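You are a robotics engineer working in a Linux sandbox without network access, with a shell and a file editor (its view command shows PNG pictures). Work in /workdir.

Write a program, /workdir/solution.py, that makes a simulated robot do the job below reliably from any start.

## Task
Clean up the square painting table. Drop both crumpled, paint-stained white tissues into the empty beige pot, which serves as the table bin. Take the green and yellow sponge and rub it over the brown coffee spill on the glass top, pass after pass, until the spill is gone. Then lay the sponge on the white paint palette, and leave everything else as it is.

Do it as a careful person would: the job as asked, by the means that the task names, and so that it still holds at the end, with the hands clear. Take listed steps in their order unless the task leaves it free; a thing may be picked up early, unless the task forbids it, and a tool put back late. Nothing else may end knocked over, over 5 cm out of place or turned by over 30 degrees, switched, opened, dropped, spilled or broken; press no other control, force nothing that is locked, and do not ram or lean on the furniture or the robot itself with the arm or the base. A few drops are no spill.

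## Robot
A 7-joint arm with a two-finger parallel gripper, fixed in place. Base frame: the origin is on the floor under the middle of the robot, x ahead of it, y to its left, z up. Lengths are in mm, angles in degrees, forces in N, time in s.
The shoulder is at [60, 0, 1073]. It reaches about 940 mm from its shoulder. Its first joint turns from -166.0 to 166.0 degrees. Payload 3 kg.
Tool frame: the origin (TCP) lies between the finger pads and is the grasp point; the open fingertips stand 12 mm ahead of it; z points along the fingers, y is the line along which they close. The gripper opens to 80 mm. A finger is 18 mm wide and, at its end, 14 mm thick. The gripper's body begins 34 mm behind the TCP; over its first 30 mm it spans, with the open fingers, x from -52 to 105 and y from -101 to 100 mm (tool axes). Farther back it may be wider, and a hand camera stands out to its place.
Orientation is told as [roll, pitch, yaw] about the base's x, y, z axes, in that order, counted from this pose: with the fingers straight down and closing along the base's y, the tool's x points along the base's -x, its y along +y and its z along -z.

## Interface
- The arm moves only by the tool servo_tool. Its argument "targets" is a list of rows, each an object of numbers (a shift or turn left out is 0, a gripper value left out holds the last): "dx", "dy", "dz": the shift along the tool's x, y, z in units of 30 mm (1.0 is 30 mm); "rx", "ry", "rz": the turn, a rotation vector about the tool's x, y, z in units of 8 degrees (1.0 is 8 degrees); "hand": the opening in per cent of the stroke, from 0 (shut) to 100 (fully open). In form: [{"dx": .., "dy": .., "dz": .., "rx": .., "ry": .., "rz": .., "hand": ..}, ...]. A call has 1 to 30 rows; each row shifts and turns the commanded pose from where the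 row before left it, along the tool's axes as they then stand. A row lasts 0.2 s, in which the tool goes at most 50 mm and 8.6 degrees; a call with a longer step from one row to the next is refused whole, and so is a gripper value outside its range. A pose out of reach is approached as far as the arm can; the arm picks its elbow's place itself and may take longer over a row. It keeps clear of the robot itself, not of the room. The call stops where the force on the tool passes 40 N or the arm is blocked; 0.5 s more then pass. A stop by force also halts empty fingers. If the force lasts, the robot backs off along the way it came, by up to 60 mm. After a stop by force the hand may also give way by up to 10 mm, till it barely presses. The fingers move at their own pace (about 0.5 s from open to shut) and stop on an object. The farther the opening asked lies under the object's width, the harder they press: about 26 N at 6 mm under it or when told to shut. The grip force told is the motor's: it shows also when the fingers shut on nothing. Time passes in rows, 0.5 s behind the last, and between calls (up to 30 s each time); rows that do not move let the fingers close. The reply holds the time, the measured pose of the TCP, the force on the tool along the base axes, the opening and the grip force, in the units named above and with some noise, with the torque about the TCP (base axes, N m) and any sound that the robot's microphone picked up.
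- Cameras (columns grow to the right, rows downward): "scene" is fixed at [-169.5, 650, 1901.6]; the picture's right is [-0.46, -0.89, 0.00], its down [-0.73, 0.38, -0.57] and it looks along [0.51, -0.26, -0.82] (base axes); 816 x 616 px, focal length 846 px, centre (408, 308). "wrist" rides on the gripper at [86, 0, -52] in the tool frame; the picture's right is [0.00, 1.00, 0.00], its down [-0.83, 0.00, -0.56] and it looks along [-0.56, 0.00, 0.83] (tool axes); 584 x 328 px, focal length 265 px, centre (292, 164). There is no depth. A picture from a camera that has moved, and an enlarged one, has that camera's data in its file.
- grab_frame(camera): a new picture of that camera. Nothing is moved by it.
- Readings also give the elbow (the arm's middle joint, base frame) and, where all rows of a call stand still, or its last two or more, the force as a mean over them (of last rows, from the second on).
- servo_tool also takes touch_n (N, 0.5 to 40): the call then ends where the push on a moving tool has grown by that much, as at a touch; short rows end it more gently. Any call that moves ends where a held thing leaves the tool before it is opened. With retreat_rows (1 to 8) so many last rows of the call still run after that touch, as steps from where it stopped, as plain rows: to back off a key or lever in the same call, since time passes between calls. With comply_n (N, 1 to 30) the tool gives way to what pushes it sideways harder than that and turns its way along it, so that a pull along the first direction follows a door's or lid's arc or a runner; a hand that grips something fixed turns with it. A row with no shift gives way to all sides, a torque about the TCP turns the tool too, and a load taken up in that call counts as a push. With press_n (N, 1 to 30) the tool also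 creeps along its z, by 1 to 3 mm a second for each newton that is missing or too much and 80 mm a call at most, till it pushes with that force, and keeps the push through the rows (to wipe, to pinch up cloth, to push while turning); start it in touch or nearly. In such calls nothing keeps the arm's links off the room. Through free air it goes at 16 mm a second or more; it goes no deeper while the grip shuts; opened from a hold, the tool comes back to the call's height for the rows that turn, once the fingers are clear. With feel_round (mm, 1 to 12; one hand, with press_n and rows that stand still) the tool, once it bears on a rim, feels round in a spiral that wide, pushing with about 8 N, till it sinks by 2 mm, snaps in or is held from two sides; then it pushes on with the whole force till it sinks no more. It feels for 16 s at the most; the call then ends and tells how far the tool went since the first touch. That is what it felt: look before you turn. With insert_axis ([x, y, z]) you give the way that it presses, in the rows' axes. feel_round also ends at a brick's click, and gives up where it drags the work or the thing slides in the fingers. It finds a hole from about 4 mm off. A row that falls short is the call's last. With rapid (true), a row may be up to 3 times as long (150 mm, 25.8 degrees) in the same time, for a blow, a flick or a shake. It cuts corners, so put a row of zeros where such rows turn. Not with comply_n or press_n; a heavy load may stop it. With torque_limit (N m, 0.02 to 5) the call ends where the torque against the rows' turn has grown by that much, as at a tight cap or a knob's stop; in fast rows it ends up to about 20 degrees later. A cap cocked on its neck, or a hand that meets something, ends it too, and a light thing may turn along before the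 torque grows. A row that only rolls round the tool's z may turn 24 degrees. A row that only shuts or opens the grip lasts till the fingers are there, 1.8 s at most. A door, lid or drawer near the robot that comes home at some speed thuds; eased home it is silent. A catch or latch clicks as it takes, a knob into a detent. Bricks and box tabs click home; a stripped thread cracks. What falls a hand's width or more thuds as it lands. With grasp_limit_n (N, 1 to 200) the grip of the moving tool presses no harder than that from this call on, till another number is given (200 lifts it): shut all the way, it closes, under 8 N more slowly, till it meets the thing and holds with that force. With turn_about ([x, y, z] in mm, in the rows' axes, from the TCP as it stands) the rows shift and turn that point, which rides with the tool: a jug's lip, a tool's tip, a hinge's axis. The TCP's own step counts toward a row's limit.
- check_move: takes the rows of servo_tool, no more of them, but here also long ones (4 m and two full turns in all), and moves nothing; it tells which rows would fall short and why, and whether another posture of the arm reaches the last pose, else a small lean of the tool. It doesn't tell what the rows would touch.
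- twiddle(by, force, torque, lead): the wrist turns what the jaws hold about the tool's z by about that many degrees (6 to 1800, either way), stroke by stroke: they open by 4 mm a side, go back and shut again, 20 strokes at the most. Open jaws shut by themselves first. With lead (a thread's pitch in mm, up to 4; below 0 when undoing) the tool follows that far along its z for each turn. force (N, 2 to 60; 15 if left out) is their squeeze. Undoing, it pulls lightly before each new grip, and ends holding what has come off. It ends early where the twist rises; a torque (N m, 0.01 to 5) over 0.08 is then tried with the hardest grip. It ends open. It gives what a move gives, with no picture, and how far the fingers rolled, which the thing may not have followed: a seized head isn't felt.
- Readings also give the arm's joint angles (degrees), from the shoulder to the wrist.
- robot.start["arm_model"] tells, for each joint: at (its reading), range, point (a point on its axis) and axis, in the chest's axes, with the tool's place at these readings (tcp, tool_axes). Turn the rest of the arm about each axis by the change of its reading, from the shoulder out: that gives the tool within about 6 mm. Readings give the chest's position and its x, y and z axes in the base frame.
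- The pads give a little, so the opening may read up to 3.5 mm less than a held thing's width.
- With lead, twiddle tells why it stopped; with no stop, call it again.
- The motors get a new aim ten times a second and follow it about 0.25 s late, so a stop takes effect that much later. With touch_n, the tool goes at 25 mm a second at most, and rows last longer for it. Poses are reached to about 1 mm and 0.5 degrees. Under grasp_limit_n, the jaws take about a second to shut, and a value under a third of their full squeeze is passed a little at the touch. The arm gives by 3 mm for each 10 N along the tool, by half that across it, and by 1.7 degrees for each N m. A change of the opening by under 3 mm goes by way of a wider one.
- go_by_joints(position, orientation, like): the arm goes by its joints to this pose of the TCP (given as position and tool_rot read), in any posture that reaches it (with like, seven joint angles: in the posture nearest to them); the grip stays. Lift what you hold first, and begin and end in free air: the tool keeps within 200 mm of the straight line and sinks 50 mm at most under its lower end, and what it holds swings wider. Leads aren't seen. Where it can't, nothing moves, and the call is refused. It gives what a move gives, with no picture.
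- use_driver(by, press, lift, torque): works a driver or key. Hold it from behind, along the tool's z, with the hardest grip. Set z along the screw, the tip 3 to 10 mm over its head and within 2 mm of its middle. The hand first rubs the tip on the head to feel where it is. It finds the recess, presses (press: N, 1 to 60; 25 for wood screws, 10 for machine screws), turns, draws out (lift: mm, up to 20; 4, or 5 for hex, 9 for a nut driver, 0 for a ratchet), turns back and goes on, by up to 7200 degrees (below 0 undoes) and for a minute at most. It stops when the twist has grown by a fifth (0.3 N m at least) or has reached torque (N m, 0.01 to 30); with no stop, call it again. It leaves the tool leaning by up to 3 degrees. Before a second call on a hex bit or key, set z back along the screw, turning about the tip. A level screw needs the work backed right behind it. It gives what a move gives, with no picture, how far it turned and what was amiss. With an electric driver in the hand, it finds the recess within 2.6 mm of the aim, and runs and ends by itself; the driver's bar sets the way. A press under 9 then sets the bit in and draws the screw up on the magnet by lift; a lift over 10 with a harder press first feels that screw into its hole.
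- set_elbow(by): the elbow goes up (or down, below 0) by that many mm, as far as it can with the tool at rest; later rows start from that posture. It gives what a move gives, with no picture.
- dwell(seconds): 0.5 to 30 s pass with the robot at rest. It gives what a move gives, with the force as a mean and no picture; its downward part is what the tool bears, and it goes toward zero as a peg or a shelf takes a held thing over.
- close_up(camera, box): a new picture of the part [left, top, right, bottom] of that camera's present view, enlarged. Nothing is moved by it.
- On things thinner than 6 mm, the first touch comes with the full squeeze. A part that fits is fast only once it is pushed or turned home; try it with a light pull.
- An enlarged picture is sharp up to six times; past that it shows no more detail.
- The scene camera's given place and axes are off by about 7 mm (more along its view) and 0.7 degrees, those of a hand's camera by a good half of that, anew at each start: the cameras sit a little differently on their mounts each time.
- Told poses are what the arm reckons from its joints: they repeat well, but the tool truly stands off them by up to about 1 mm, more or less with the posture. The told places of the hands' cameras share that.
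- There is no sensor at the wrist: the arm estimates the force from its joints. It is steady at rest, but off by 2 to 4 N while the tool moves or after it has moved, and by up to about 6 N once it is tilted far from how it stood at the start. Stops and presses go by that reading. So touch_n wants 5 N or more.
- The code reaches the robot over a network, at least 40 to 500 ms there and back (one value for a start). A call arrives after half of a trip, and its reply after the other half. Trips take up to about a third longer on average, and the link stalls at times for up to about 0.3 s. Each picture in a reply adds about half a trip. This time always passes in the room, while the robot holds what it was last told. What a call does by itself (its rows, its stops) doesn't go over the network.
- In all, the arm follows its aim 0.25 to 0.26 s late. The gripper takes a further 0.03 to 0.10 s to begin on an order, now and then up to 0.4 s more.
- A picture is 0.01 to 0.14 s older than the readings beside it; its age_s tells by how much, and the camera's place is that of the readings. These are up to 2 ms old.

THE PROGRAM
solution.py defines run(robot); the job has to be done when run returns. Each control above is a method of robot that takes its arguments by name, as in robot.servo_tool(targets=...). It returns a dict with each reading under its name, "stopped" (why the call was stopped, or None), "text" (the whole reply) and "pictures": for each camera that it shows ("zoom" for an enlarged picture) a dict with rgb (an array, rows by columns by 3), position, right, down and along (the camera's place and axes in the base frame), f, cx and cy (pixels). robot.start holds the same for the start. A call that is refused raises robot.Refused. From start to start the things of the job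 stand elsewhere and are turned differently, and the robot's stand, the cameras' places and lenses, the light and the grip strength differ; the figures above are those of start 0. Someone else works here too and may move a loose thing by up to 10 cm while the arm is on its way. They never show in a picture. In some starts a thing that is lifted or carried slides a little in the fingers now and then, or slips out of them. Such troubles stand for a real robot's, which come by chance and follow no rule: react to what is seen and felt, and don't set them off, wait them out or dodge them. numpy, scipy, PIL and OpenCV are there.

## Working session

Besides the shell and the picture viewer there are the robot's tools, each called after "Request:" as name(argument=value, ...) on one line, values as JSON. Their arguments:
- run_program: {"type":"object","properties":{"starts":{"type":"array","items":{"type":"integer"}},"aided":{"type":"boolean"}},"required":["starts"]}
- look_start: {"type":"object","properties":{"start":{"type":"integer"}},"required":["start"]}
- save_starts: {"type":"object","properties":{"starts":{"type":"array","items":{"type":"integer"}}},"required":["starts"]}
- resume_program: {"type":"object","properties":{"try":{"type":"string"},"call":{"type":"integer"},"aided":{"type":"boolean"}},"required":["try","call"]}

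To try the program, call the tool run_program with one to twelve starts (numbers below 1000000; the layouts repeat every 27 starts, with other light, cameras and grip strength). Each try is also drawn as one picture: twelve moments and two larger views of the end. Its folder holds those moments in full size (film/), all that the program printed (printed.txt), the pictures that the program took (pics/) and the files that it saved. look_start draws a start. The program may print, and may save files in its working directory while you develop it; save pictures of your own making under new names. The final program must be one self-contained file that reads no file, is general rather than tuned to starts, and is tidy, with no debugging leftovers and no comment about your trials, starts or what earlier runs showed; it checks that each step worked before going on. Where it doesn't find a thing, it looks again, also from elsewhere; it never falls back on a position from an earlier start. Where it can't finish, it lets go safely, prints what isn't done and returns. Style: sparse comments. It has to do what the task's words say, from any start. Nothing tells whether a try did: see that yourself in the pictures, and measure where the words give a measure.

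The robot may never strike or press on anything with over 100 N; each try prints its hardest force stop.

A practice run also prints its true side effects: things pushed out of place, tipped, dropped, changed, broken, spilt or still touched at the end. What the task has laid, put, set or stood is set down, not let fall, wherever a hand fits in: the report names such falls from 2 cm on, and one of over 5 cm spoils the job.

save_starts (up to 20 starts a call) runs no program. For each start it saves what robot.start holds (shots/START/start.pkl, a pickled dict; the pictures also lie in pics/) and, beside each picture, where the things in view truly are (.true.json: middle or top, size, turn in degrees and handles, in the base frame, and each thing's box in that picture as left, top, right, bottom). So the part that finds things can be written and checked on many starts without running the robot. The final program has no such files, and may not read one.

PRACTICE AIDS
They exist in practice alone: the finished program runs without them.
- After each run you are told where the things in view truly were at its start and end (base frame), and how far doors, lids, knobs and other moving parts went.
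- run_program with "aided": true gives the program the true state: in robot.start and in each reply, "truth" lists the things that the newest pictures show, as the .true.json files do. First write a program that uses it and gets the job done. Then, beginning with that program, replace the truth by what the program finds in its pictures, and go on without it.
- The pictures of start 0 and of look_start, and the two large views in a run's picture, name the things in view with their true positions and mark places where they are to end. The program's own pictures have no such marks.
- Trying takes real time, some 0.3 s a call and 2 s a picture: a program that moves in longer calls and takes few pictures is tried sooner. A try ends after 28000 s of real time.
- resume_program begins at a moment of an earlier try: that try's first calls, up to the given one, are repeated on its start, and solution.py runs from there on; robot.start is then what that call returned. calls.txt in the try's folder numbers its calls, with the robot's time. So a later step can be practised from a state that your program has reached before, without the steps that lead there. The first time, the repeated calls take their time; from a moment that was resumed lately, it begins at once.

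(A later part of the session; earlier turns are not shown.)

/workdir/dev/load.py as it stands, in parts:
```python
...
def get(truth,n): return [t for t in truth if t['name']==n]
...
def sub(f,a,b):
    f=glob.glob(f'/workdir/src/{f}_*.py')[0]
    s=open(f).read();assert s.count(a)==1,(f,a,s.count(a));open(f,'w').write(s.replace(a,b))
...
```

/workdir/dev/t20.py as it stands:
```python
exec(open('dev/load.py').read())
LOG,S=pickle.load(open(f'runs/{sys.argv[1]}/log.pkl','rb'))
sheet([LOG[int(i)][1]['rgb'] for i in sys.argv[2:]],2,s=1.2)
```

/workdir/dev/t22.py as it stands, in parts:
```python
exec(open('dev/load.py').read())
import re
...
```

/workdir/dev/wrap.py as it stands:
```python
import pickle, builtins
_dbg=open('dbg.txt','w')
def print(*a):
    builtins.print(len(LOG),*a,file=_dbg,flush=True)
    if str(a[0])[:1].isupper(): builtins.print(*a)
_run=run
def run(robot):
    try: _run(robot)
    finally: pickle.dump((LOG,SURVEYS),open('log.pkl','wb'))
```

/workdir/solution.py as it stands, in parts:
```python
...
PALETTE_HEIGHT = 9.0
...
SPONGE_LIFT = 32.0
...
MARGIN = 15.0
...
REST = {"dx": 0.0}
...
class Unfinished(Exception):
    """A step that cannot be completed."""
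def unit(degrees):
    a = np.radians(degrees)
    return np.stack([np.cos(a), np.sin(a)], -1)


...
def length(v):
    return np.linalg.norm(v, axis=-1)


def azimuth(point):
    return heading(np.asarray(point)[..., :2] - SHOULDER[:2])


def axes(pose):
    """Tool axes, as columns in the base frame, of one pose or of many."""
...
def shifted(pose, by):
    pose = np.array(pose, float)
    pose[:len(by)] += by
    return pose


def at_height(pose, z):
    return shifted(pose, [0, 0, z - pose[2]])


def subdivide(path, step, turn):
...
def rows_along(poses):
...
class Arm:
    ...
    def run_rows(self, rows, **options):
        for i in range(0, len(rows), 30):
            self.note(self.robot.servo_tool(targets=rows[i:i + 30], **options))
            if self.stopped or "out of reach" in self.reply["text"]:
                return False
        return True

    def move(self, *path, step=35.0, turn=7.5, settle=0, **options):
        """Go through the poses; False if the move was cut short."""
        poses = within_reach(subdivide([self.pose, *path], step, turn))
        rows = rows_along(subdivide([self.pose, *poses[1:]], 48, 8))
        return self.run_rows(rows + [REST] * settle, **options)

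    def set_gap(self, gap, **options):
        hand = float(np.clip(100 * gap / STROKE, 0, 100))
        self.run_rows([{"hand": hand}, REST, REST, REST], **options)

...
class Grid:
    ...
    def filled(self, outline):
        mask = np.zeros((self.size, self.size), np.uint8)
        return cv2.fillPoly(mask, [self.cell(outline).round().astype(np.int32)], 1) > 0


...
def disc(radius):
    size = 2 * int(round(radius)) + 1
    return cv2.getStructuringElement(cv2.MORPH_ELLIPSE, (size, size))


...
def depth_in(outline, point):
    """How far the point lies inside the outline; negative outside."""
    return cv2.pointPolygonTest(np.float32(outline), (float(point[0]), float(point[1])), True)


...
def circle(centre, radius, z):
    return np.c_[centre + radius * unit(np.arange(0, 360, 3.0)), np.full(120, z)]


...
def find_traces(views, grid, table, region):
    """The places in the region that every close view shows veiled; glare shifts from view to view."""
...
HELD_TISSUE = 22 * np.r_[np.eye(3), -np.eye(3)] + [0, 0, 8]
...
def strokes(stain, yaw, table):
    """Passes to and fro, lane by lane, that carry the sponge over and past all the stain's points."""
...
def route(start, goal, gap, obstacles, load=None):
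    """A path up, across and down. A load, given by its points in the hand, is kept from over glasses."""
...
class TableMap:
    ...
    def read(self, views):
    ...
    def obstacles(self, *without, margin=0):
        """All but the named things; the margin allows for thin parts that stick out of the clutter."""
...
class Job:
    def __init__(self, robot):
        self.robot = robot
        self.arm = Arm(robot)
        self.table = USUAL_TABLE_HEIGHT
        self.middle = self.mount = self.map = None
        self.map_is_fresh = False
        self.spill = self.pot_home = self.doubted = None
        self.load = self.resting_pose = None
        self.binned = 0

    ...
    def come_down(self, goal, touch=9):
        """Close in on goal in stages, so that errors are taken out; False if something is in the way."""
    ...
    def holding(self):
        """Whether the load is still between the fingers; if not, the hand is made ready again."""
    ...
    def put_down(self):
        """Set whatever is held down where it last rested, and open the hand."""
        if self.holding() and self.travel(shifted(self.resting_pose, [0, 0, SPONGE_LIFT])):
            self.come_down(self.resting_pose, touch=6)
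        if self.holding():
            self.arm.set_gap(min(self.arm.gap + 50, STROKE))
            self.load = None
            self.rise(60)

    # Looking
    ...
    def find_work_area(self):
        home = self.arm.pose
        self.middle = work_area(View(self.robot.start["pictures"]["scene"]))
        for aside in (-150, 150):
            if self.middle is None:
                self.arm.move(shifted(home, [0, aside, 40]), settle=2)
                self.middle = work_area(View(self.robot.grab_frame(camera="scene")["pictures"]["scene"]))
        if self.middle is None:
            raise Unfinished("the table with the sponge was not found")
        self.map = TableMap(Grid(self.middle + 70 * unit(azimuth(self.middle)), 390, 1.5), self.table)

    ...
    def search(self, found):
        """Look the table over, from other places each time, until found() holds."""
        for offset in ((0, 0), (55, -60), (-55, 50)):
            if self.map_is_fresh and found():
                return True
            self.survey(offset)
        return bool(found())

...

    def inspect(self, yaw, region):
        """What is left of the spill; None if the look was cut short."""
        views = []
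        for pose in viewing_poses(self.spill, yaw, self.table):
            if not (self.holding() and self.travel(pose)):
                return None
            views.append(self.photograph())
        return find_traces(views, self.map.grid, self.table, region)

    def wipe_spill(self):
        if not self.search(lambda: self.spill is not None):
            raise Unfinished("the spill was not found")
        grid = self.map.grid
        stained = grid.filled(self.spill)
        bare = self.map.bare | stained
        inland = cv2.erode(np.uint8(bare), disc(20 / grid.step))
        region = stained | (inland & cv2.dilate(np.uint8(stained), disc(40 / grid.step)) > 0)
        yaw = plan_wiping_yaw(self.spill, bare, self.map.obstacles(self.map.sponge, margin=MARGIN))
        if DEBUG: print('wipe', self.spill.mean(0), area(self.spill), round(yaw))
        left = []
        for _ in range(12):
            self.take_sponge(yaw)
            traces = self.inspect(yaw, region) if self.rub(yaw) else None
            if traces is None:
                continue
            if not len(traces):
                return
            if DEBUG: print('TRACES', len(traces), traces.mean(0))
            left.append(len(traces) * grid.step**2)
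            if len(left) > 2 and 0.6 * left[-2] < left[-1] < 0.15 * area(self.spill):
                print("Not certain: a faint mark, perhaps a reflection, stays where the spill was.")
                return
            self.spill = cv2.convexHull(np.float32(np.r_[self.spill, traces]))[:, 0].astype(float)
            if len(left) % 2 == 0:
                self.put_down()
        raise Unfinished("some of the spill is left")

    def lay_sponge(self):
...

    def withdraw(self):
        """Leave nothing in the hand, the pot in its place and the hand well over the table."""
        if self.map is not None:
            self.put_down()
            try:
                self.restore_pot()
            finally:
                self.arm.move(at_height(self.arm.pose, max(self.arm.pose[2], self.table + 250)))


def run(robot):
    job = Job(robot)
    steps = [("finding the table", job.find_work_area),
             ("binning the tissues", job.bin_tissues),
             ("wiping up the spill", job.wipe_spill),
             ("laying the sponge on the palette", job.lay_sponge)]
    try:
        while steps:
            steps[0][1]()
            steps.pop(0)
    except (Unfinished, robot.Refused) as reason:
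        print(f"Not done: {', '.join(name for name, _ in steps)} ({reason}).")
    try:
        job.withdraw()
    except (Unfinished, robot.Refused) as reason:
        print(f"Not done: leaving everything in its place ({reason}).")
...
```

```bash
cd /workdir && for r in runs/0{09,10,15}_*; do [ -f $r/dbg.txt ] && echo $r $(grep survey $r/dbg.txt | awk '{print substr($(NF-1),1,1) substr($NF,1,1)}'); done
cat > dev/e5.py <<'E'
exec(open('dev/load.py').read())
sub('e','''        self.arm = Arm(robot)
''','''        self.arm = Arm(robot)
        self.home = self.arm.pose
''')
sub('e','''        home = self.arm.pose
        self.middle = work''','''        self.middle = work''')
sub('e','shifted(home, [0, aside, 40])','shifted(self.home, [0, aside, 40])')
sub('e','''        """Leave nothing in the hand, the pot in its place and the hand well over the table."""''','''        """Leave nothing in the hand, the pot in its place and the arm as it stood."""''')
sub('e','''                self.arm.move(at_height(self.arm.pose, max(self.arm.pose[2], self.table + 250)))
''','''                self.travel(self.home)
''')
sub('e','''        if self.holding() and self.travel(shifted(self.resting_pose, [0, 0, SPONGE_LIFT])):
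            self.come_down(self.resting_pose, touch=6)
''','''        if self.holding():
            self.travel(shifted(self.resting_pose, [0, 0, SPONGE_LIFT - PALETTE_HEIGHT]))
        if self.holding():
            self.come_down(self.resting_pose, touch=6)
''')
sub('e','''    def inspect(self, yaw, region):
        """What is left of the spill; None if the look was cut short."""
''','''    def inspect(self, yaw, bare):
        """What is left of the spill; None if the look was cut short."""
''')
sub('e','''        return find_traces(views, self.map.grid, self.table, region)
''','''        grid = self.map.grid
        stained = np.uint8(grid.filled(self.spill))
        nearby = cv2.dilate(stained, disc(40 / grid.step)) & cv2.erode(np.uint8(bare), disc(20 / grid.step))
        return find_traces(views, grid, self.table, (stained | nearby) > 0)
''')
sub('e','''        if not self.search(lambda: self.spill is not None):
            raise Unfinished("the spill was not found")
        grid = self.map.grid
        stained = grid.filled(self.spill)
        bare = self.map.bare | stained
        inland = cv2.erode(np.uint8(bare), disc(20 / grid.step))
        region = stained | (inland & cv2.dilate(np.uint8(stained), disc(40 / grid.step)) > 0)
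''','''        if not self.search(lambda: self.spill is not None):
            self.lay_sponge()  # It may be lying on the spill.
        if self.spill is None:
            raise Unfinished("the spill was not found")
        grid = self.map.grid
        bare = self.map.bare | grid.filled(self.spill)
''')
sub('e','self.inspect(yaw, region) if','self.inspect(yaw, bare) if')
sub('e','''    def withdraw(self):
''','''    def spill_remains(self):
        return self.map.spill is not None and depth_in(self.spill, self.map.spill.mean(0)) > -70

    def wipe_remainder(self):
        """Wipe again if the last survey shows a part of the spill that was hidden before."""
        if self.spill_remains():
            self.spill = self.map.spill
            self.wipe_spill()
            self.lay_sponge()
        if self.spill_remains():
            raise Unfinished("some of the spill is left")

    def withdraw(self):
''')
sub('e','''job.lay_sponge)]''','''job.lay_sponge),
             ("making sure that the glass is clean", job.wipe_remainder)]''')
E
python3 dev/e5.py
cat > dev/trouble.py <<'E'
_rng=None;_left={}
def _once(k):
    if _left.get(k,0)>0:
        _left[k]-=1
        if _left[k]==0: print('INJECT',k);return True
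    return False
def _shift(lo,hi): return _rng.uniform(lo,hi)*unit(_rng.uniform(0,360))
_travel=Job.travel
def travel(self,goal):
    if self.load is not None and length(goal[:2]-self.arm.pose[:2])>60 and _once('tslip' if self.load is HELD_TISSUE else 'sslip'):
        path=route(self.arm.pose,goal,self.arm.gap,self.map.obstacles(margin=MARGIN),self.load)
        P=subdivide([self.arm.pose,*path],20,7);n=int(_rng.uniform(0.05,0.8)*len(P))+2
        self.arm.move(*P[1:n]);self.arm.set_gap(self.arm.gap+42);self.arm.set_gap(0);self.arm.run_rows([REST]*8)
        return False
    return _travel(self,goal)
Job.travel=travel
_drop=Job.drop_tissue
def drop(self,h):
    if _once('pot'): self.map.pot.centre=self.map.pot.centre+_rng.uniform(40,80)*unit(azimuth(self.map.pot.centre)+_rng.choice([-90,-120,-60]))
    return _drop(self,h)
Job.drop_tissue=drop
_take=Job.take_sponge
def take(self,y):
    if _once('sponge'): self.map.sponge.centre[:2]+=_rng.uniform(20,60)*unit(azimuth(self.map.sponge.centre))
    return _take(self,y)
Job.take_sponge=take
_lay=Job.lay_sponge
def lay(self):
    if _once('palette'): self.map.palette=self.map.palette+0.4*(self.spill.mean(0)-self.map.palette.mean(0))
    return _lay(self)
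Job.lay_sponge=lay
_bin=Job.bin_easiest
def bin_(self,ts):
    if _once('tissue'):
        t=min(ts,key=lambda t:length(t.centre[:2]-self.spill.mean(0)));t.centre[:2]+=_rng.uniform(.3,.7)*(self.spill.mean(0)-t.centre[:2])
    return _bin(self,ts)
Job.bin_easiest=bin_
_run0=run
def run(robot):
    global _rng
    _rng=np.random.default_rng(int(np.asarray(robot.start['pictures']['scene']['rgb']).sum())%10000)
    _left.update(tissue=1,pot=1,tslip=int(_rng.integers(1,4)),sponge=1,sslip=int(_rng.integers(1,4)),palette=1)
    _run0(robot)
E
cat src/*.py dev/trouble.py dev/wrap.py > solution.py
```

```text
runs/010_start41 TT TT TT TT TT TT TT TT TT TT TT TT TT TT TT TT
runs/010_start42 TT TT TT FT FT
runs/010_start43 TT TT TT TT TT FT FT
runs/010_start46 TT TT TT FT
runs/010_start56 TT TT TT FT FT
runs/010_start61 TT TT TT FT FT
runs/015_start51 TT TT TT FT
runs/015_start54 TT TT TT FT
runs/015_start58 TT TT TT FT
runs/015_start63 TT TT TT TT TT FT
runs/015_start68 TT TT TT TT TT FT
runs/015_start69 TT TT TT FT
```

Request:
run_program(starts=[55,57,62,72], aided=true)

```text
start 55: the program ran to its end; ended at 713 s after 412 calls; force stops 0; side effects: none; picture: runs/016_start55/film.png
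truly, at the start (base frame, mm): crumpled tissue middle [573.0, 403.0, 762.0]; brush pot middle [757.0, 384.0, 800.0], turned 13.0 degrees; crumpled tissue middle [583.0, 361.0, 763.0]; sponge middle [435.0, 250.0, 766.0]; used palette middle [475.0, 467.0, 754.0], turned -90.0 degrees; magenta pencil middle [333.0, 390.0, 780.0], turned 97.0 degrees; unfinished bouquet painting middle [290.0, 469.0, 750.0], turned -90.0 degrees; top tape on the unfinished painting middle [373.0, 471.0, 751.0], turned -90.0 degrees; right tape on the unfinished painting middle [286.0, 414.0, 750.0], turned 0.0 degrees; lentil doughnut middle [334.0, 341.0, 766.0]; left tape on the unfinished painting middle [297.0, 525.0, 750.0], turned 0.0 degrees; chutney cup middle [286.0, 319.0, 771.0], turned -90.0 degrees; right tape on the finished painting middle [293.0, 564.0, 750.0], turned 1.0 degrees; bottom tape on the unfinished painting middle [207.0, 475.0, 751.0], turned -90.0 degrees; steel bowl middle [317.0, 315.0, 766.0], turned -90.0 degrees; lentil doughnut middle [336.0, 290.0, 767.0]
truly, at the end (base frame, mm): crumpled tissue middle [772.0, 383.0, 768.0]; brush pot middle [757.0, 384.0, 800.0], turned 13.0 degrees; crumpled tissue middle [731.0, 213.0, 761.0]; sponge middle [456.0, 445.0, 775.0]; used palette middle [464.0, 445.0, 754.0], turned -90.0 degrees; magenta pencil middle [333.0, 390.0, 780.0], turned 97.0 degrees; unfinished bouquet painting middle [290.0, 469.0, 750.0], turned -90.0 degrees; top tape on the unfinished painting middle [373.0, 471.0, 751.0], turned -90.0 degrees; right tape on the unfinished painting middle [286.0, 414.0, 750.0], turned 0.0 degrees; lentil doughnut middle [334.0, 341.0, 766.0]; left tape on the unfinished painting middle [297.0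, 525.0, 750.0], turned 0.0 degrees; chutney cup middle [286.0, 319.0, 771.0], turned -90.0 degrees; right tape on the finished painting middle [293.0, 564.0, 750.0], turned 1.0 degrees; bottom tape on the unfinished painting middle [207.0, 475.0, 751.0], turned -90.0 degrees; steel bowl middle [317.0, 315.0, 766.0], turned -90.0 degrees; lentil doughnut middle [336.0, 290.0, 767.0]
INJECT tissue
DOUBT [559.9 316.4 764.2]
INJECT pot
INJECT tslip
LOST [666.6 313.9 928.6   0.1  14.5  91.8] 0.0 None
INJECT sponge
DOUBT [473.8 276.5 775.7]
INJECT palette
INJECT sslip
LOST [501.5 391.9 837.3   0.   -0.4 -28.3] 0.0 None

start 57: the program ran to its end; ended at 1030 s after 522 calls; force stops 0; side effects: none; picture: runs/016_start57/film.png
truly, at the start (base frame, mm): crumpled tissue middle [623.0, 403.0, 762.0]; brush pot middle [766.0, 401.0, 800.0], turned 99.0 degrees; crumpled tissue middle [633.0, 361.0, 763.0]; sponge middle [485.0, 250.0, 766.0]; used palette middle [525.0, 467.0, 754.0], turned -90.0 degrees; bottom tape on the unfinished painting middle [258.0, 475.0, 751.0], turned -90.0 degrees; cream paper scrap middle [281.0, 295.0, 750.0], turned -81.0 degrees; chutney cup middle [337.0, 319.0, 771.0], turned -90.0 degrees
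truly, at the end (base frame, mm): crumpled tissue middle [767.0, 421.0, 768.0]; brush pot middle [766.0, 401.0, 800.0], turned 99.0 degrees; sponge middle [527.0, 474.0, 775.0]; used palette middle [525.0, 467.0, 754.0], turned -90.0 degrees; bottom tape on the unfinished painting middle [258.0, 475.0, 751.0], turned -90.0 degrees; cream paper scrap middle [281.0, 295.0, 750.0], turned -81.0 degrees
INJECT tissue
DOUBT [597.4 295.2 763.7]
INJECT pot
INJECT tslip
LOST [738.3 354.4 931.8   6.3   5.8 -35.3] 0.0 None
INJECT sponge
DOUBT [529.  275.9 775.2]
INJECT sslip
LOST [664.3 222.5 807.6   0.1   0.2  -0.8] 0.0 None
INJECT palette
DOUBT [550.8 393.4 784.2]

start 62: the program ran to its end; ended at 762 s after 441 calls; force stops 0; side effects: none; picture: runs/016_start62/film.png
truly, at the start (base frame, mm): crumpled tissue middle [573.0, 403.0, 762.0]; brush pot middle [734.0, 398.0, 800.0], turned -178.0 degrees; crumpled tissue middle [583.0, 361.0, 763.0]; sponge middle [435.0, 250.0, 766.0]; used palette middle [475.0, 467.0, 754.0], turned -90.0 degrees; magenta pencil middle [333.0, 390.0, 780.0], turned 97.0 degrees; bottom tape on the unfinished painting middle [208.0, 475.0, 751.0], turned -90.0 degrees; right tape on the unfinished painting middle [286.0, 414.0, 750.0], turned 0.0 degrees; chutney cup middle [287.0, 319.0, 771.0], turned -90.0 degrees; unfinished bouquet painting middle [291.0, 469.0, 750.0], turned -90.0 degrees; lentil doughnut middle [334.0, 341.0, 766.0]; left tape on the unfinished painting middle [297.0, 525.0, 750.0], turned 0.0 degrees; steel bowl middle [317.0, 315.0, 766.0], turned -90.0 degrees; right tape on the finished painting middle [293.0, 564.0, 750.0], turned 1.0 degrees; cream paper scrap middle [231.0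, 295.0, 750.0], turned -81.0 degrees; top tape on the unfinished painting middle [373.0, 471.0, 751.0], turned -90.0 degrees
truly, at the end (base frame, mm): crumpled tissue middle [571.0, 404.0, 762.0]; brush pot middle [734.0, 398.0, 800.0], turned -178.0 degrees; sponge middle [477.0, 474.0, 775.0]; used palette middle [475.0, 467.0, 754.0], turned -90.0 degrees; magenta pencil middle [333.0, 390.0, 780.0], turned 97.0 degrees; bottom tape on the unfinished painting middle [208.0, 475.0, 751.0], turned -90.0 degrees; right tape on the unfinished painting middle [286.0, 414.0, 750.0], turned 0.0 degrees; chutney cup middle [287.0, 319.0, 771.0], turned -90.0 degrees; unfinished bouquet painting middle [291.0, 469.0, 750.0], turned -90.0 degrees; lentil doughnut middle [334.0, 341.0, 766.0]; left tape on the unfinished painting middle [297.0, 525.0, 750.0], turned 0.0 degrees; steel bowl middle [317.0, 315.0, 766.0], turned -90.0 degrees; right tape on the finished painting middle [293.0, 564.0, 750.0], turned 1.0 degrees; cream paper scrap middle [231.0, 295.0, 750.0], turned -81.0 degrees; top tape on the unfinished painting middle [373.0, 471.0, 751.0], turned -90.0 degrees; lentil doughnut middle [336.0, 290.0, 767.0]
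INJECT tissue
DOUBT [555.  311.9 763.5]
INJECT pot
INJECT tslip
LOST [559.  317.5 910.3  13.7  25.7  61.8] 0.0 None
INJECT sponge
DOUBT [482.3 281.6 775. ]
INJECT sslip
LOST [469.8 223.3 808.    0.2   0.  186.2] 0.0 None
INJECT palette
DOUBT [499.  392.2 784. ]

start 72: the program ran to its end; ended at 798 s after 423 calls; force stops 0; side effects: none; picture: runs/016_start72/film.png
truly, at the start (base frame, mm): crumpled tissue middle [573.0, 503.0, 762.0]; brush pot middle [717.0, 480.0, 800.0], turned 90.0 degrees; crumpled tissue middle [583.0, 461.0, 763.0]; sponge middle [453.0, 350.0, 766.0]; used palette middle [475.0, 567.0, 754.0], turned -90.0 degrees; lentil doughnut middle [336.0, 390.0, 767.0]
truly, at the end (base frame, mm): brush pot middle [717.0, 480.0, 800.0], turned 90.0 degrees; sponge middle [475.0, 574.0, 775.0]; used palette middle [475.0, 567.0, 754.0], turned -90.0 degrees; lentil doughnut middle [336.0, 390.0, 767.0]
INJECT tissue
DOUBT [555.1 406.7 763.6]
INJECT pot
INJECT tslip
INJECT sponge
DOUBT [474.5 366.9 775.1]
INJECT sslip
LOST [474.6 385.  807.2  -0.4  -0.   93.7] 0.3 None
INJECT palette
DOUBT [499.8 491.6 784.1]
```

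```bash
cd /workdir && for s in 55 57 62 72; do echo == $s; grep -v "ring\|parking\| down" runs/016_start$s/dbg.txt | sed -E 's/survey ([0-9]+) \[.*\] (\(array|None)/survey \1 \2/' | cut -c1-110; done
```

```text
== 55
21    cand [584.4 361.2] [123.3  23.8  12.6] 0.74 top 22 open 0.74
21    cand [569.6 406.3] [129.1  26.6  11.5] 0.69 top 24 open 0.52
21    cand [245.3 266.8] [152.9  22.3  11.7] 0.55 top 28 open 0.52
21 survey 55 (array([436.1, 250.8, 767.7]), 180) True True
21 INJECT tissue
21 pinch [559.9 316.5 768.2  -0.2  -0.1  82.7] 30.5 1.4 [ 0.1 -0.   4.1]
23   tissue shown 0.0
23 DOUBT [559.9 316.4 764.2]
41    cand [584.2 361. ] [123.3  23.5  12.4] 0.74 top 22 open 0.72
41    cand [570.4 405.8] [131.8  27.3  11.9] 0.70 top 24 open 0.54
41    cand [238.9 325.7] [79.1 25.6 10.6] 0.54 top 30 open 0.59
41 survey 144 (array([435.3, 250.8, 767.7]), 180) True True
41 pinch [577.  357.7 768.3  -0.1  29.4  91.8] 14.3 6.0 [-0.6 -7.2  5.2]
43   tissue shown 0.59
43   lifted 6.9
43 INJECT pot
43 INJECT tslip
43 LOST [666.6 313.9 928.6   0.1  14.5  91.8] 0.0 None
44   pot change 0.66
62    cand [570.2 403.2] [138.4  27.2  11.1] 0.70 top 24 open 0.69
62    cand [733.5 219.1] [18.  21.3 14.2] 0.55 top 18 open 0.81
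62    cand [239.9 329. ] [74.8 26.2 11.2] 0.56 top 32 open 0.56
62 survey 250 (array([436.1, 250.8, 767.7]), 180) True True
62 pinch [558.6 394.7 768.9  28.3  -6.  -14.9] 4.7 26.2 [-5.6 11.   8.8]
64   tissue shown 0.54
64   lifted 7.1
65   pot again 0.68 [0. 0.]
66   pot change 0.51
84    cand [240.8 334.5] [66.5 25.4 11.1] 0.52 top 30 open 0.58
84 survey 363 (array([435.3, 250.8, 767.7]), 180) True True
84 wipe [532.6 266.3] 6190.876327514648 -27
84 INJECT sponge
84 sponge [473.8 276.5 775.7   0.    0.    0. ] 37.5 0.3
85   sponge shown 0.36
85 DOUBT [473.8 276.5 775.7]
103    cand [733.1 218.7] [26.5 20.7 14.4] 0.50 top 18 open 0.80
103    cand [239.3 328.8] [77.  27.4 10.7] 0.54 top 30 open 0.58
103    cand [646.2 772.1] [-0.2 21.4  7.4] 0.62 top 32 open 1.25
103 survey 442 (array([435.3, 250.8, 767.7]), 180) True True
103 sponge [435.3 250.8 775.7   0.    0.    0. ] 37.5 0.3
104   sponge shown 1.0
104   lifted 25.1
104   rubbed [ 1.1  1.5 -0.9  0.  -0.1 -0.1] [1.6 2.8 4.6] 25.5 None
111 INJECT palette
111 lay [501.  392.3 784.7   0.    0.  -28.3] 13.5 3.7
111 INJECT sslip
111 LOST [501.5 391.9 837.3   0.   -0.4 -28.3] 0.0 None
129    cand [732.4 218.7] [17.3 20.1 14.1] 0.53 top 18 open 0.81
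129    cand [239.9 329.7] [74.6 25.4 10.7] 0.54 top 30 open 0.57
129 survey 597 (array([507.2, 384.7, 776.7]), 153) False True
129 sponge [507.2 384.7 784.7   0.    0.  -26.6] 13.5 6.0
130   sponge shown 0.89
130   lifted 22.3
130 lay [475.  484.2 784.7   0.    0.  -25.6] 13.5 3.7
131   palette 3434 0.86
131  touch [476.  487.3 791.9  -0.    0.1 -25.7] 3.9
149    cand [238.4 321.4] [86.4 28.4 10.2] 0.53 top 30 open 0.47
149 survey 698 (array([457.4, 445.1, 776.7]), 160) False True
== 57
21    cand [633.9 360.4] [123.2  23.3  12.8] 0.76 top 22 open 0.75
21    cand [619.8 405.8] [132.2  26.9  11.7] 0.69 top 24 open 0.50
21    cand [296.2 270.9] [127.   21.6  11.8] 0.56 top 28 open 0.58
21    cand [697.8 769.7] [ 2.3 21.6  8.2] 0.64 top 30 open 1.12
21 survey 74 (array([484.8, 249.9, 767.2]), 0) True True
21 INJECT tissue
21 pinch [597.9 294.8 768.2  -6.9   0.6 -63.8] 22.9 1.7 [0.3 0.2 4.6]
23   tissue shown 0.01
23 DOUBT [597.4 295.2 763.7]
41    cand [633.4 360.9] [121.1  23.6  12.4] 0.75 top 22 open 0.71
41    cand [620. 406.] [132.8  27.   11.6] 0.68 top 24 open 0.50
41    cand [698.1 769.8] [ 1.2 21.3  8.8] 0.65 top 32 open 1.14
41    cand [359.7 774.1] [38.3 24.1 11.3] 0.49 top 30 open 0.22
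41    cand [288.8 327.3] [76.5 24.7 10.6] 0.52 top 30 open 0.41
41 survey 178 (array([484.8, 249.1, 767.2]), 0) True True
41 pinch [632.9 356.7 767.5  13.8  25.8  62.3] 14.5 6.2 [-1.6  1.5  5.3]
43   tissue shown 0.6
43   lifted 7.4
43 INJECT pot
44   pot again 0.48 [-54.   31.5]
45   pot again 0.66 [1.5 0. ]
46   pot change 0.33
64    cand [619.7 404.3] [134.9  27.7  11.8] 0.72 top 24 open 0.74
64    cand [698.1 770.2] [ 0.4 21.8  8.9] 0.68 top 30 open 1.12
64    cand [288.5 326.4] [78.5 24.7 10.4] 0.51 top 30 open 0.44
64    cand [299.3 274.4] [121.1  24.3   9.4] 0.52 top 33 open 0.82
64 survey 300 (array([484.8, 249.9, 767.2]), 0) True True
64 pinch [609.9 395.2 768.8  29.3  -5.4 -14.1] 3.4 29.5 [-3.7 11.   8.4]
64 easier Plan(pose=array([609.9, 395.2, 768.8,  29.3,  -5.4, -14.1]), gap=80.0, room=3.391815185546875, cost=
66   tissue shown 0.56
66   lifted 5.5
66 INJECT tslip
66 LOST [738.3 354.4 931.8   6.3   5.8 -35.3] 0.0 None
67   pot change 0.05
85    cand [717.5 358.4] [108.6  25.8  15.6] 0.75 top 22 open 0.68
85    cand [697.9 769.8] [180.1  21.6   8.9] 0.66 top 32 open 1.11
85    cand [287.9 324.8] [81.2 24.5 10.3] 0.52 top 30 open 0.44
85    cand [298.2 275.5] [121.4  25.    9.3] 0.51 top 32 open 0.76
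85 survey 423 (array([484.8, 249.9, 767.2]), 180) True True
85 pinch [714.5 353.6 768.7  11.2  31.4  73.5] 7.8 13.7 [-1.8 -1.3  7.2]
87   tissue shown 0.77
87   lifted 7.1
88   pot again 0.66 [0. 0.]
89   pot change 0.54
107    cand [698.5 769.6] [-0.1 22.1  8.3] 0.67 top 30 open 1.11
107    cand [288.4 327.9] [76.  23.5 10.1] 0.51 top 30 open 0.43
107 survey 533 (array([484.8, 249.9, 767.2]), 0) True True
107 wipe [581.7 267.1] 6153.75 -1
107 INJECT sponge
107 sponge [529.  275.9 775.2   0.    0.    0. ] 37.5 0.0
108   sponge shown 0.31
108 DOUBT [529.  275.9 775.2]
126    cand [697.8 770.3] [ 0.9 21.1  8.7] 0.65 top 30 open 1.12
126    cand [360.  773.8] [37.7 24.1 11.6] 0.49 top 30 open 0.22
126    cand [287.8 325.4] [80.  23.9 10.3] 0.53 top 30 open 0.44
126 survey 606 (array([484.8, 250.6, 767.2]), 180) True True
126 sponge [484.8 250.6 775.2   0.    0.    0. ] 37.5 0.0
127   sponge shown 1.0
127   lifted 25.3
127   rubbed [ 0.7  2.4 -2.5  0.2  0.2  0.1] [-2.3  2.9  5.8] 25.5 None
127 INJECT sslip
127 LOST [664.3 222.5 807.6   0.1   0.2  -0.8] 0.0 None
145    cand [697.7 769.6] [ 1.2 22.3  8.3] 0.67 top 30 open 1.14
145    cand [288.7 326.9] [77.2 24.1 10.5] 0.53 top 30 open 0.43
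145    cand [299.4 274.5] [121.2  24.5   9.2] 0.53 top 32 open 0.77
145 survey 748 (array([668.6, 206.4, 767.2]), 155) False True
145 sponge [668.6 206.4 775.2   0.    0.  -25.2] 60.0 0.2
146   sponge shown 0.93
146   lifted 26.0
146   rubbed [ 0.5  1.5 -3.5 -0.2  0.1 -0.2] [-0.1  3.9  5.8] 25.8 None
153 INJECT palette
153 lay [550.8 393.4 784.2   0.    0.   -1.3] 13.5 3.6
154   palette 4049 0.47
154 DOUBT [550.8 393.4 784.2]
172    cand [697.4 769.8] [ 0.2 21.6  8.1] 0.64 top 32 open 1.11
172    cand [287.8 323.6] [82.7 24.9 10.4] 0.51 top 30 open 0.41
172 survey 915 (array([666. , 202.1, 767.2]), 151) False True
172 sponge [666.  202.1 775.2   0.    0.  150.6] 60.0 0.6
173   sponge shown 0.96
173   lifted 25.5
173 lay [526.6 474.3 784.2   0.    0.  140.5] 13.5 3.7
174   palette 4517 0.77
174  touch [526.9 474.5 786.   -0.1   0.1 140.8] 25.8
192    cand [697.3 770.2] [ 1.2 21.6  8.8] 0.64 top 30 open 1.10
192    cand [288.  325.5] [79.8 24.2 10.1] 0.54 top 30 open 0.43
192    cand [299.4 274.2] [122.4  24.8   9.3] 0.51 top 32 open 0.81
192 survey 1013 (array([527.7, 473.5, 776.2]), 145) False True
== 62
21    cand [581.9 360. ] [120.6  23.6  12.3] 0.73 top 22 open 0.81
21    cand [568.6 405. ] [130.4  26.4  11.8] 0.71 top 24 open 0.55
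21    cand [243.  271.4] [136.2  24.3  11.4] 0.49 top 32 open 0.53
21    cand [650.  768.6] [ 1.9 20.4  8.2] 0.59 top 34 open 1.07
21 survey 59 (array([433.9, 249.4, 767. ]), 180) True True
21 INJECT tissue
21 pinch [555.7 311.9 767.5  -0.3  -0.3  80.5] 30.2 1.4 [0.1 0.6 4.1]
23   tissue shown 0.0
23 DOUBT [555.  311.9 763.5]
41    cand [581.9 359.9] [120.8  23.4  12.3] 0.74 top 22 open 0.81
41    cand [568.8 404.8] [131.2  26.6  11.7] 0.71 top 24 open 0.57
41    cand [283.3 318.6] [65.6 24.2 18.6] 0.62 top 32 open 0.22
41    cand [649.2 768.3] [ 3.3 22.1  8.1] 0.56 top 38 open 1.07
41 survey 147 (array([433.9, 249.4, 767. ]), 180) True True
41 pinch [580.3 356.4 767.3  13.5  25.9  62.1] 14.6 6.1 [-1.4  0.2  5.2]
43   tissue shown 0.59
43   lifted 8.0
43 INJECT pot
43 INJECT tslip
43 LOST [559.  317.5 910.3  13.7  25.7  61.8] 0.0 None
44   pot change 0.58
62    cand [495.2 364.9] [97.3 21.6 12.9] 0.74 top 18 open 0.86
62    cand [568.  404.3] [134.9  27.5  11.3] 0.72 top 24 open 0.80
62    cand [306.4 782.3] [80.8 25.  11.4] 0.49 top 30 open 0.30
62    cand [241.4 331.6] [69.  24.8 14.7] 0.48 top 36 open 0.41
62    cand [648.1 768.4] [ 0.8 23.   8.1] 0.58 top 37 open 1.11
62 survey 252 (array([433.9, 249.4, 767. ]), 180) True True
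62 pinch [485.3 359.3 767.5   3.8   1.9 114.8] 12.3 6.6 [ -0.9 -11.    4.9]
64   tissue shown 0.93
64   lifted 8.3
65   pot again 0.55 [0. 0.]
66   pot change 0.44
84    cand [568.  404.4] [134.6  27.4  11.4] 0.73 top 24 open 0.77
84    cand [283.2 318.4] [66.6 24.  18.5] 0.60 top 32 open 0.22
84    cand [241.4 333. ] [78.1 23.7 13.7] 0.50 top 34 open 0.48
84 survey 356 (array([433.9, 249.4, 767. ]), 180) True True
84 wipe [529.8 266.9] 5962.501144408714 210
84 INJECT sponge
84 sponge [482.3 281.6 775.    0.    0.  180. ] 37.3 0.3
85   sponge shown 0.25
85 DOUBT [482.3 281.6 775. ]
103    cand [568.2 404.4] [135.   27.5  11.7] 0.73 top 24 open 0.79
103    cand [241.3 333.7] [64.9 22.8 14.1] 0.50 top 34 open 0.44
103    cand [648.5 768.4] [ 1.7 22.9  8. ] 0.60 top 34 open 1.11
103 survey 420 (array([433.2, 249.4, 767. ]), 180) True True
103 sponge [433.2 249.4 775.    0.    0.  180. ] 33.3 0.3
104   sponge shown 1.0
104   lifted 25.9
104 INJECT sslip
104 LOST [469.8 223.3 808.    0.2   0.  186.2] 0.0 None
122    cand [568.1 404.7] [134.3  27.2  11.6] 0.73 top 24 open 0.77
122    cand [297.  765.3] [30.1 24.2  9.9] 0.51 top 28 open 0.23
122    cand [647.8 769.1] [ 1.3 22.4  8.3] 0.59 top 36 open 1.11
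122 survey 506 (array([465.3, 223.2, 767. ]), 6) True True
122 sponge [465.3 223.2 775.    0.    0.  185.7] 60.0 0.2
123   sponge shown 1.0
123   lifted 25.9
123   rubbed [ 1.6 -0.1 -0.7  0.1 -0.  -0.1] [ 2.8 -2.7  6.2] 25.6 None
130 INJECT palette
130 lay [499.  392.2 784.    0.    0.  226.8] 13.5 3.8
131   palette 2931 0.59
131 DOUBT [499.  392.2 784. ]
131  touch [465.2 223.4 778.7  -0.1  -0.  185.5] 25.3
149    cand [567.8 404.5] [134.1  27.1  11.7] 0.74 top 24 open 0.78
149    cand [648.4 768.9] [ 1.3 23.2  8.6] 0.57 top 34 open 1.08
149 survey 662 (array([465.6, 222.7, 767. ]), 5) False True
149 sponge [465.6 222.7 775.    0.    0.  185.2] 60.0 0.2
150   sponge shown 1.0
150   lifted 25.9
150 lay [475.6 472.9 784.    0.    0.  183.7] 13.5 3.7
151   palette 3959 0.79
169    cand [567.9 404.5] [134.3  27.3  11.5] 0.74 top 24 open 0.79
169    cand [649.5 767.9] [ 3.3 21.2  8.4] 0.57 top 36 open 1.07
169 survey 747 (array([475.9, 473.2, 776. ]), 4) False True
== 72
21    cand [583.4 458.8] [124.1  23.5  12.7] 0.70 top 22 open 0.73
21    cand [569.2 503.9] [129.6  26.8  11.6] 0.71 top 24 open 0.52
21 survey 61 (array([453.2, 348.2, 767.1]), 117) True True
21 INJECT tissue
21 pinch [555.2 406.6 767.7  -0.1   0.1  64.8] 30.0 1.8 [-0.   0.2  4.1]
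23   tissue shown 0.0
23 DOUBT [555.1 406.7 763.6]
41    cand [583.6 458.5] [123.9  22.4  12.6] 0.72 top 22 open 0.71
41    cand [569.5 503.8] [130.8  27.1  11.3] 0.70 top 24 open 0.54
41    cand [238.3 425.5] [79.8 26.6 11.3] 0.51 top 32 open 0.50
41 survey 152 (array([453.2, 348.1, 767.1]), 118) True True
41 pinch [579.9 456.3 767.4  14.2  25.4  60.9] 14.8 6.1 [-1.4 -2.1  5.1]
43   tissue shown 0.43
43   lifted 6.7
43 INJECT pot
44   pot again 0.32 [-7.5 70.5]
45   pot again 0.83 [-7.5 70.5]
45 INJECT tslip
46   pot again 0.42 [-1.5  0. ]
47   pot change 0.46
65    cand [568.8 503.6] [131.5  28.1  11.2] 0.68 top 24 open 0.78
65    cand [239. 421.] [85.9 26.3 12.2] 0.52 top 32 open 0.46
65 survey 280 (array([453.2, 348.1, 767.1]), 117) True True
65 pinch [556.7 495.6 768.5  28.1  -7.  -17.1] 4.8 26.4 [-5.7 11.   9.1]
67   tissue shown 0.44
67   lifted 5.0
68   pot again 0.59 [0.  1.5]
69   pot change 0.32
87    cand [238.  427.3] [77.4 25.7 11.2] 0.51 top 32 open 0.51
87 survey 393 (array([453.4, 348.2, 767.1]), 117) True True
87 wipe [532.2 364.6] 6289.8724365234375 -2
87 INJECT sponge
87 sponge [474.5 366.9 775.1   0.    0.  117.5] 24.8 1.9
88   sponge shown 0.53
88 DOUBT [474.5 366.9 775.1]
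106    cand [238.  425.7] [77.  24.1 11.4] 0.55 top 32 open 0.50
106 survey 453 (array([453.1, 348.2, 767.1]), 118) True True
106 sponge [453.1 348.2 775.1   0.    0.  117.6] 27.7 1.5
107   sponge shown 1.0
107   lifted 25.5
107 INJECT sslip
107 LOST [474.6 385.  807.2  -0.4  -0.   93.7] 0.3 None
125    cand [238.6 428.1] [74.3 25.  11.3] 0.55 top 32 open 0.48
125 survey 537 (array([474.3, 380.4, 767.1]), 94) True True
125 sponge [474.3 380.4 775.1   0.    0.   93.8] 22.0 2.1
126   sponge shown 0.99
126   lifted 25.2
126   rubbed [ 0.7  1.9 -3.   0.3  0.4  0.1] [0.1 4.8 5.8] 25.5 None
133 INJECT palette
133 lay [499.8 491.6 784.1   0.    0.   -1.8] 13.5 3.6
134   palette 3866 0.47
134 DOUBT [499.8 491.6 784.1]
152    cand [237.9 425.1] [81.1 26.1 11.2] 0.50 top 32 open 0.47
152 survey 696 (array([474.5, 380.3, 767.1]), 94) False True
152 sponge [474.5 380.3 775.1   0.    0.   93.7] 22.0 2.3
153   sponge shown 1.0
153   lifted 25.2
153 lay [475.6 572.6 784.1   0.    0.   94. ] 13.5 3.6
154   palette 3488 0.78
172    cand [238.6 428.3] [74.8 25.4 11.1] 0.50 top 32 open 0.46
172 survey 783 (array([475.6, 572.1, 776.1]), 94) False True
```

```bash
cd /workdir && python3 dev/t20.py 016_start55 115 129 130 134
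```

```text
(no output)
```

View /workdir/dev/a.png

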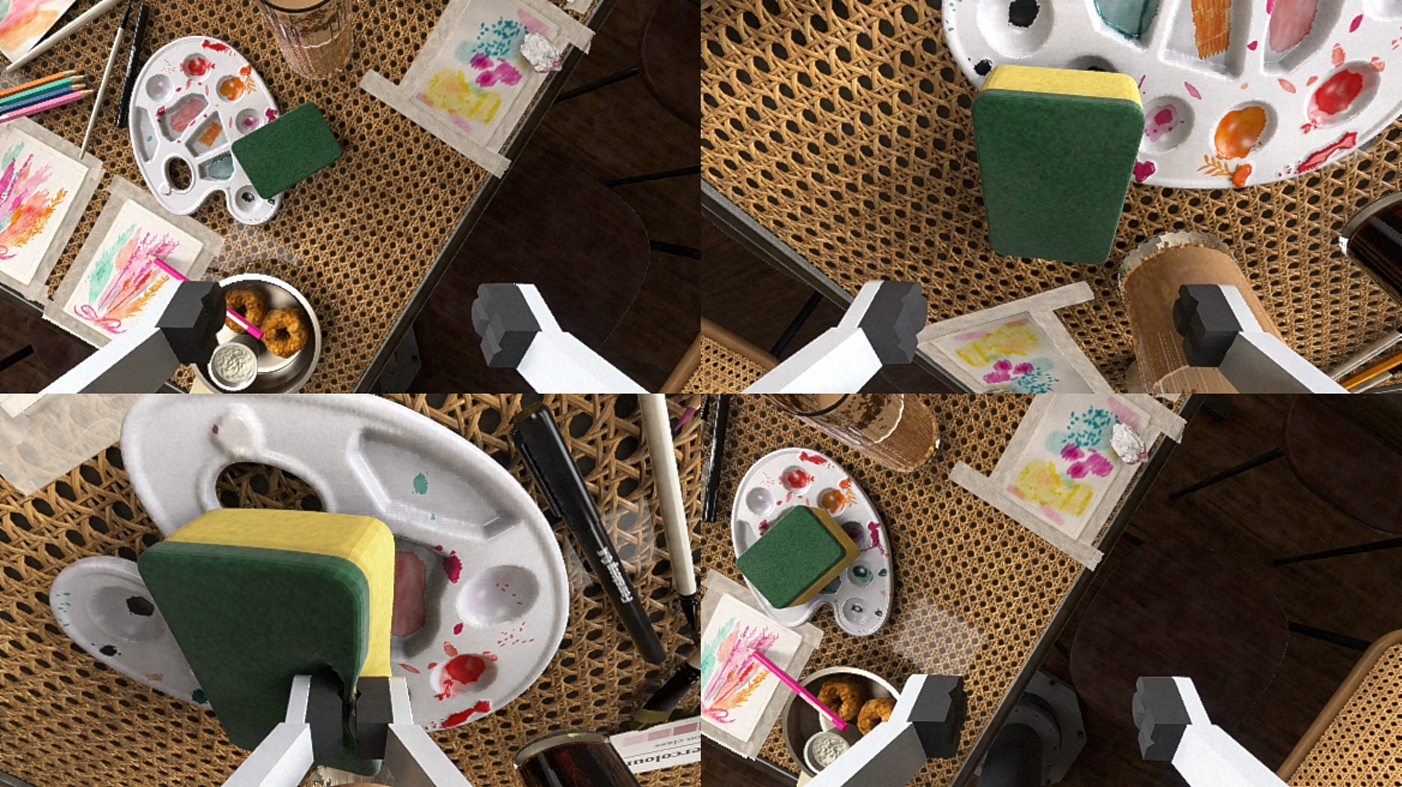

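```bash
cd /workdir && cat > dev/run_x.py <<'E'
def run(robot):
    global SPONGE_HOLD
    a=Arm(robot)
    def show(tag):
        r=robot.grab_frame(camera='wrist');t=[t for t in r['truth'] if t['name']=='sponge'][0]
        print(tag,a.pose[2].round(1),a.gap,((np.array([t['centre'],*t['corners']])-a.pose[:3])@axes(a.pose)).round().astype(int).tolist())
    home=a.pose
    for hold,grip in ((22,10),(22,8),(30,10),(33,8)):
        SPONGE_HOLD=hold;p=at_height(home,751+hold)
        a.move(p,step=5,settle=2)
        a.set_gap(0,grasp_limit_n=grip);a.move(shifted(p,[0,0,32]),step=10,settle=3);show(f'{hold} {grip} lifted')
        P=strokes(circle(np.array([317.7,-531.5]),48,0)[:,:2],-10,751)
        a.move(shifted(P[0],[0,0,32]),step=20,settle=2);a.move(P[0],step=5,touch_n=7)
        a.run_rows([REST]*8+rows_along(subdivide(P,11,5)),press_n=6);z=a.pose[2]
        a.move(shifted(a.pose,[0,0,32]),step=10);show(f'rubbed {z}')
        a.move(shifted(p,[0,0,30]),step=20,settle=2);a.move(p,step=5,touch_n=7);a.set_gap(80)
E
cat src/*.py dev/run_x.py > solution.py
```

```text
(no output)
```

Request:
resume_program(try="010_start46", call=174, aided=true)

```text
start 46: the program ran to its end; ended at 543 s after 68 calls; force stops 0; side effects: none; picture: runs/017_start46/film.png
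truly, at the start (base frame, mm): crumpled tissue middle [453.0, -573.0, 762.0]; brush pot middle [425.0, -740.0, 800.0], turned 180.0 degrees; crumpled tissue middle [411.0, -583.0, 763.0]; sponge middle [281.0, -439.0, 766.0]; used palette middle [517.0, -475.0, 754.0], turned -180.0 degrees; magenta pencil middle [440.0, -333.0, 780.0], turned 7.0 degrees; chutney cup middle [369.0, -286.0, 771.0], turned 180.0 degrees; bottom tape on the unfinished painting middle [525.0, -207.0, 751.0], turned 180.0 degrees; cream paper scrap middle [345.0, -231.0, 750.0], turned -171.0 degrees; right tape on the unfinished painting middle [464.0, -286.0, 750.0], turned -90.0 degrees; lentil doughnut middle [391.0, -334.0, 766.0]; steel bowl middle [365.0, -317.0, 766.0], turned 180.0 degrees; unfinished bouquet painting middle [519.0, -290.0, 750.0], turned 180.0 degrees; lentil doughnut middle [340.0, -336.0, 767.0]
truly, at the end (base frame, mm): brush pot middle [425.0, -740.0, 800.0], turned -180.0 degrees; sponge middle [281.0, -438.0, 766.0]; used palette middle [517.0, -475.0, 754.0], turned -180.0 degrees; lentil doughnut middle [340.0, -336.0, 767.0]; steel bowl middle [365.0, -317.0, 766.0], turned 180.0 degrees; chutney cup middle [369.0, -286.0, 771.0], turned 180.0 degrees; bottom tape on the garden painting middle [317.0, -615.0, 751.0], turned 178.0 degrees; cream paper scrap middle [345.0, -231.0, 750.0], turned -171.0 degrees; top tape on the unfinished painting middle [521.0, -373.0, 751.0], turned 180.0 degrees; right tape on the garden painting middle [253.0, -696.0, 750.0], turned -90.0 degrees; garden painting middle [307.0, -697.0, 750.0], turned 180.0 degrees; ribbed glass middle [472.0, -620.0, 821.0], turned -180.0 degrees; left tape on the garden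 painting middle [362.0, -703.0, 750.0], turned -90.0 degrees; pen cap middle [617.0, -453.0, 755.0], turned 102.0 degrees; top tape on the garden painting middle [291.0, -778.0, 751.0], turned 179.0 degrees; right tape on the finished painting middle [614.0, -293.0, 750.0], turned -89.0 degrees
22 10 lifted 804.6 35.6 [[0, 0, 10], [-42, -32, 22], [-43, 31, 22], [42, 32, 23], [42, -31, 23]]
rubbed 770.9 800.7 35.6 [[-1, 1, 10], [-42, -31, 22], [-43, 32, 22], [41, 32, 22], [41, -31, 22]]
22 8 lifted 804.4 43.2 [[-1, 0, 8], [-44, -30, -5], [-43, 30, 21], [43, 31, 21], [44, -31, 20]]
rubbed 766.7 796.6 43.6 [[0, 0, 7], [-44, -30, -6], [-44, 31, -5], [43, 31, -7], [43, -31, 19]]
30 10 lifted 812.0 28.0 [[0, 1, 20], [-41, -32, 31], [-41, 33, 31], [41, 33, 31], [42, -32, 31]]
rubbed 781.0 810.3 28.0 [[0, 0, 19], [-41, -32, 30], [-42, 33, 31], [41, 33, 31], [41, -32, 32]]
33 8 lifted 815.4 35.2 [[-1, 1, 19], [-43, -32, 33], [-43, 33, 32], [42, 33, 31], [42, -32, 32]]
rubbed 779.8 809.5 33.2 [[-1, 0, 20], [-43, -32, 32], [-43, 33, 31], [41, 32, 32], [41, -32, 33]]
```

```bash
cd /workdir && python3 dev/t20.py 016_start72 44 45 46 68; python3 - <<'E'
import pickle,glob
for f in sorted(glob.glob('/workdir/runs/01[056]*/log.pkl')):
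    L,S=pickle.load(open(f,'rb'));print(f.split('/')[3],sorted({l[2] for l in L[:21]}),end=' | ')
L,S=pickle.load(open('/workdir/runs/016_start72/log.pkl','rb'));print([l[2] for l in L[42:48]])
E
```

```text
010_start41 [80.0] | 010_start42 [80.0] | 010_start43 [79.9] | 010_start46 [80.0] | 010_start56 [80.0] | 010_start61 [79.9] | 015_start51 [80.0] | 015_start54 [80.0] | 015_start58 [79.9] | 015_start63 [80.1] | 015_start68 [79.9] | 015_start69 [80.0] | 016_start55 [80.0] | 016_start57 [80.0] | 016_start62 [80.0] | 016_start72 [80.1] | [80.1, 6.7, 6.7, 1.1, 80.1, 80.1]
```

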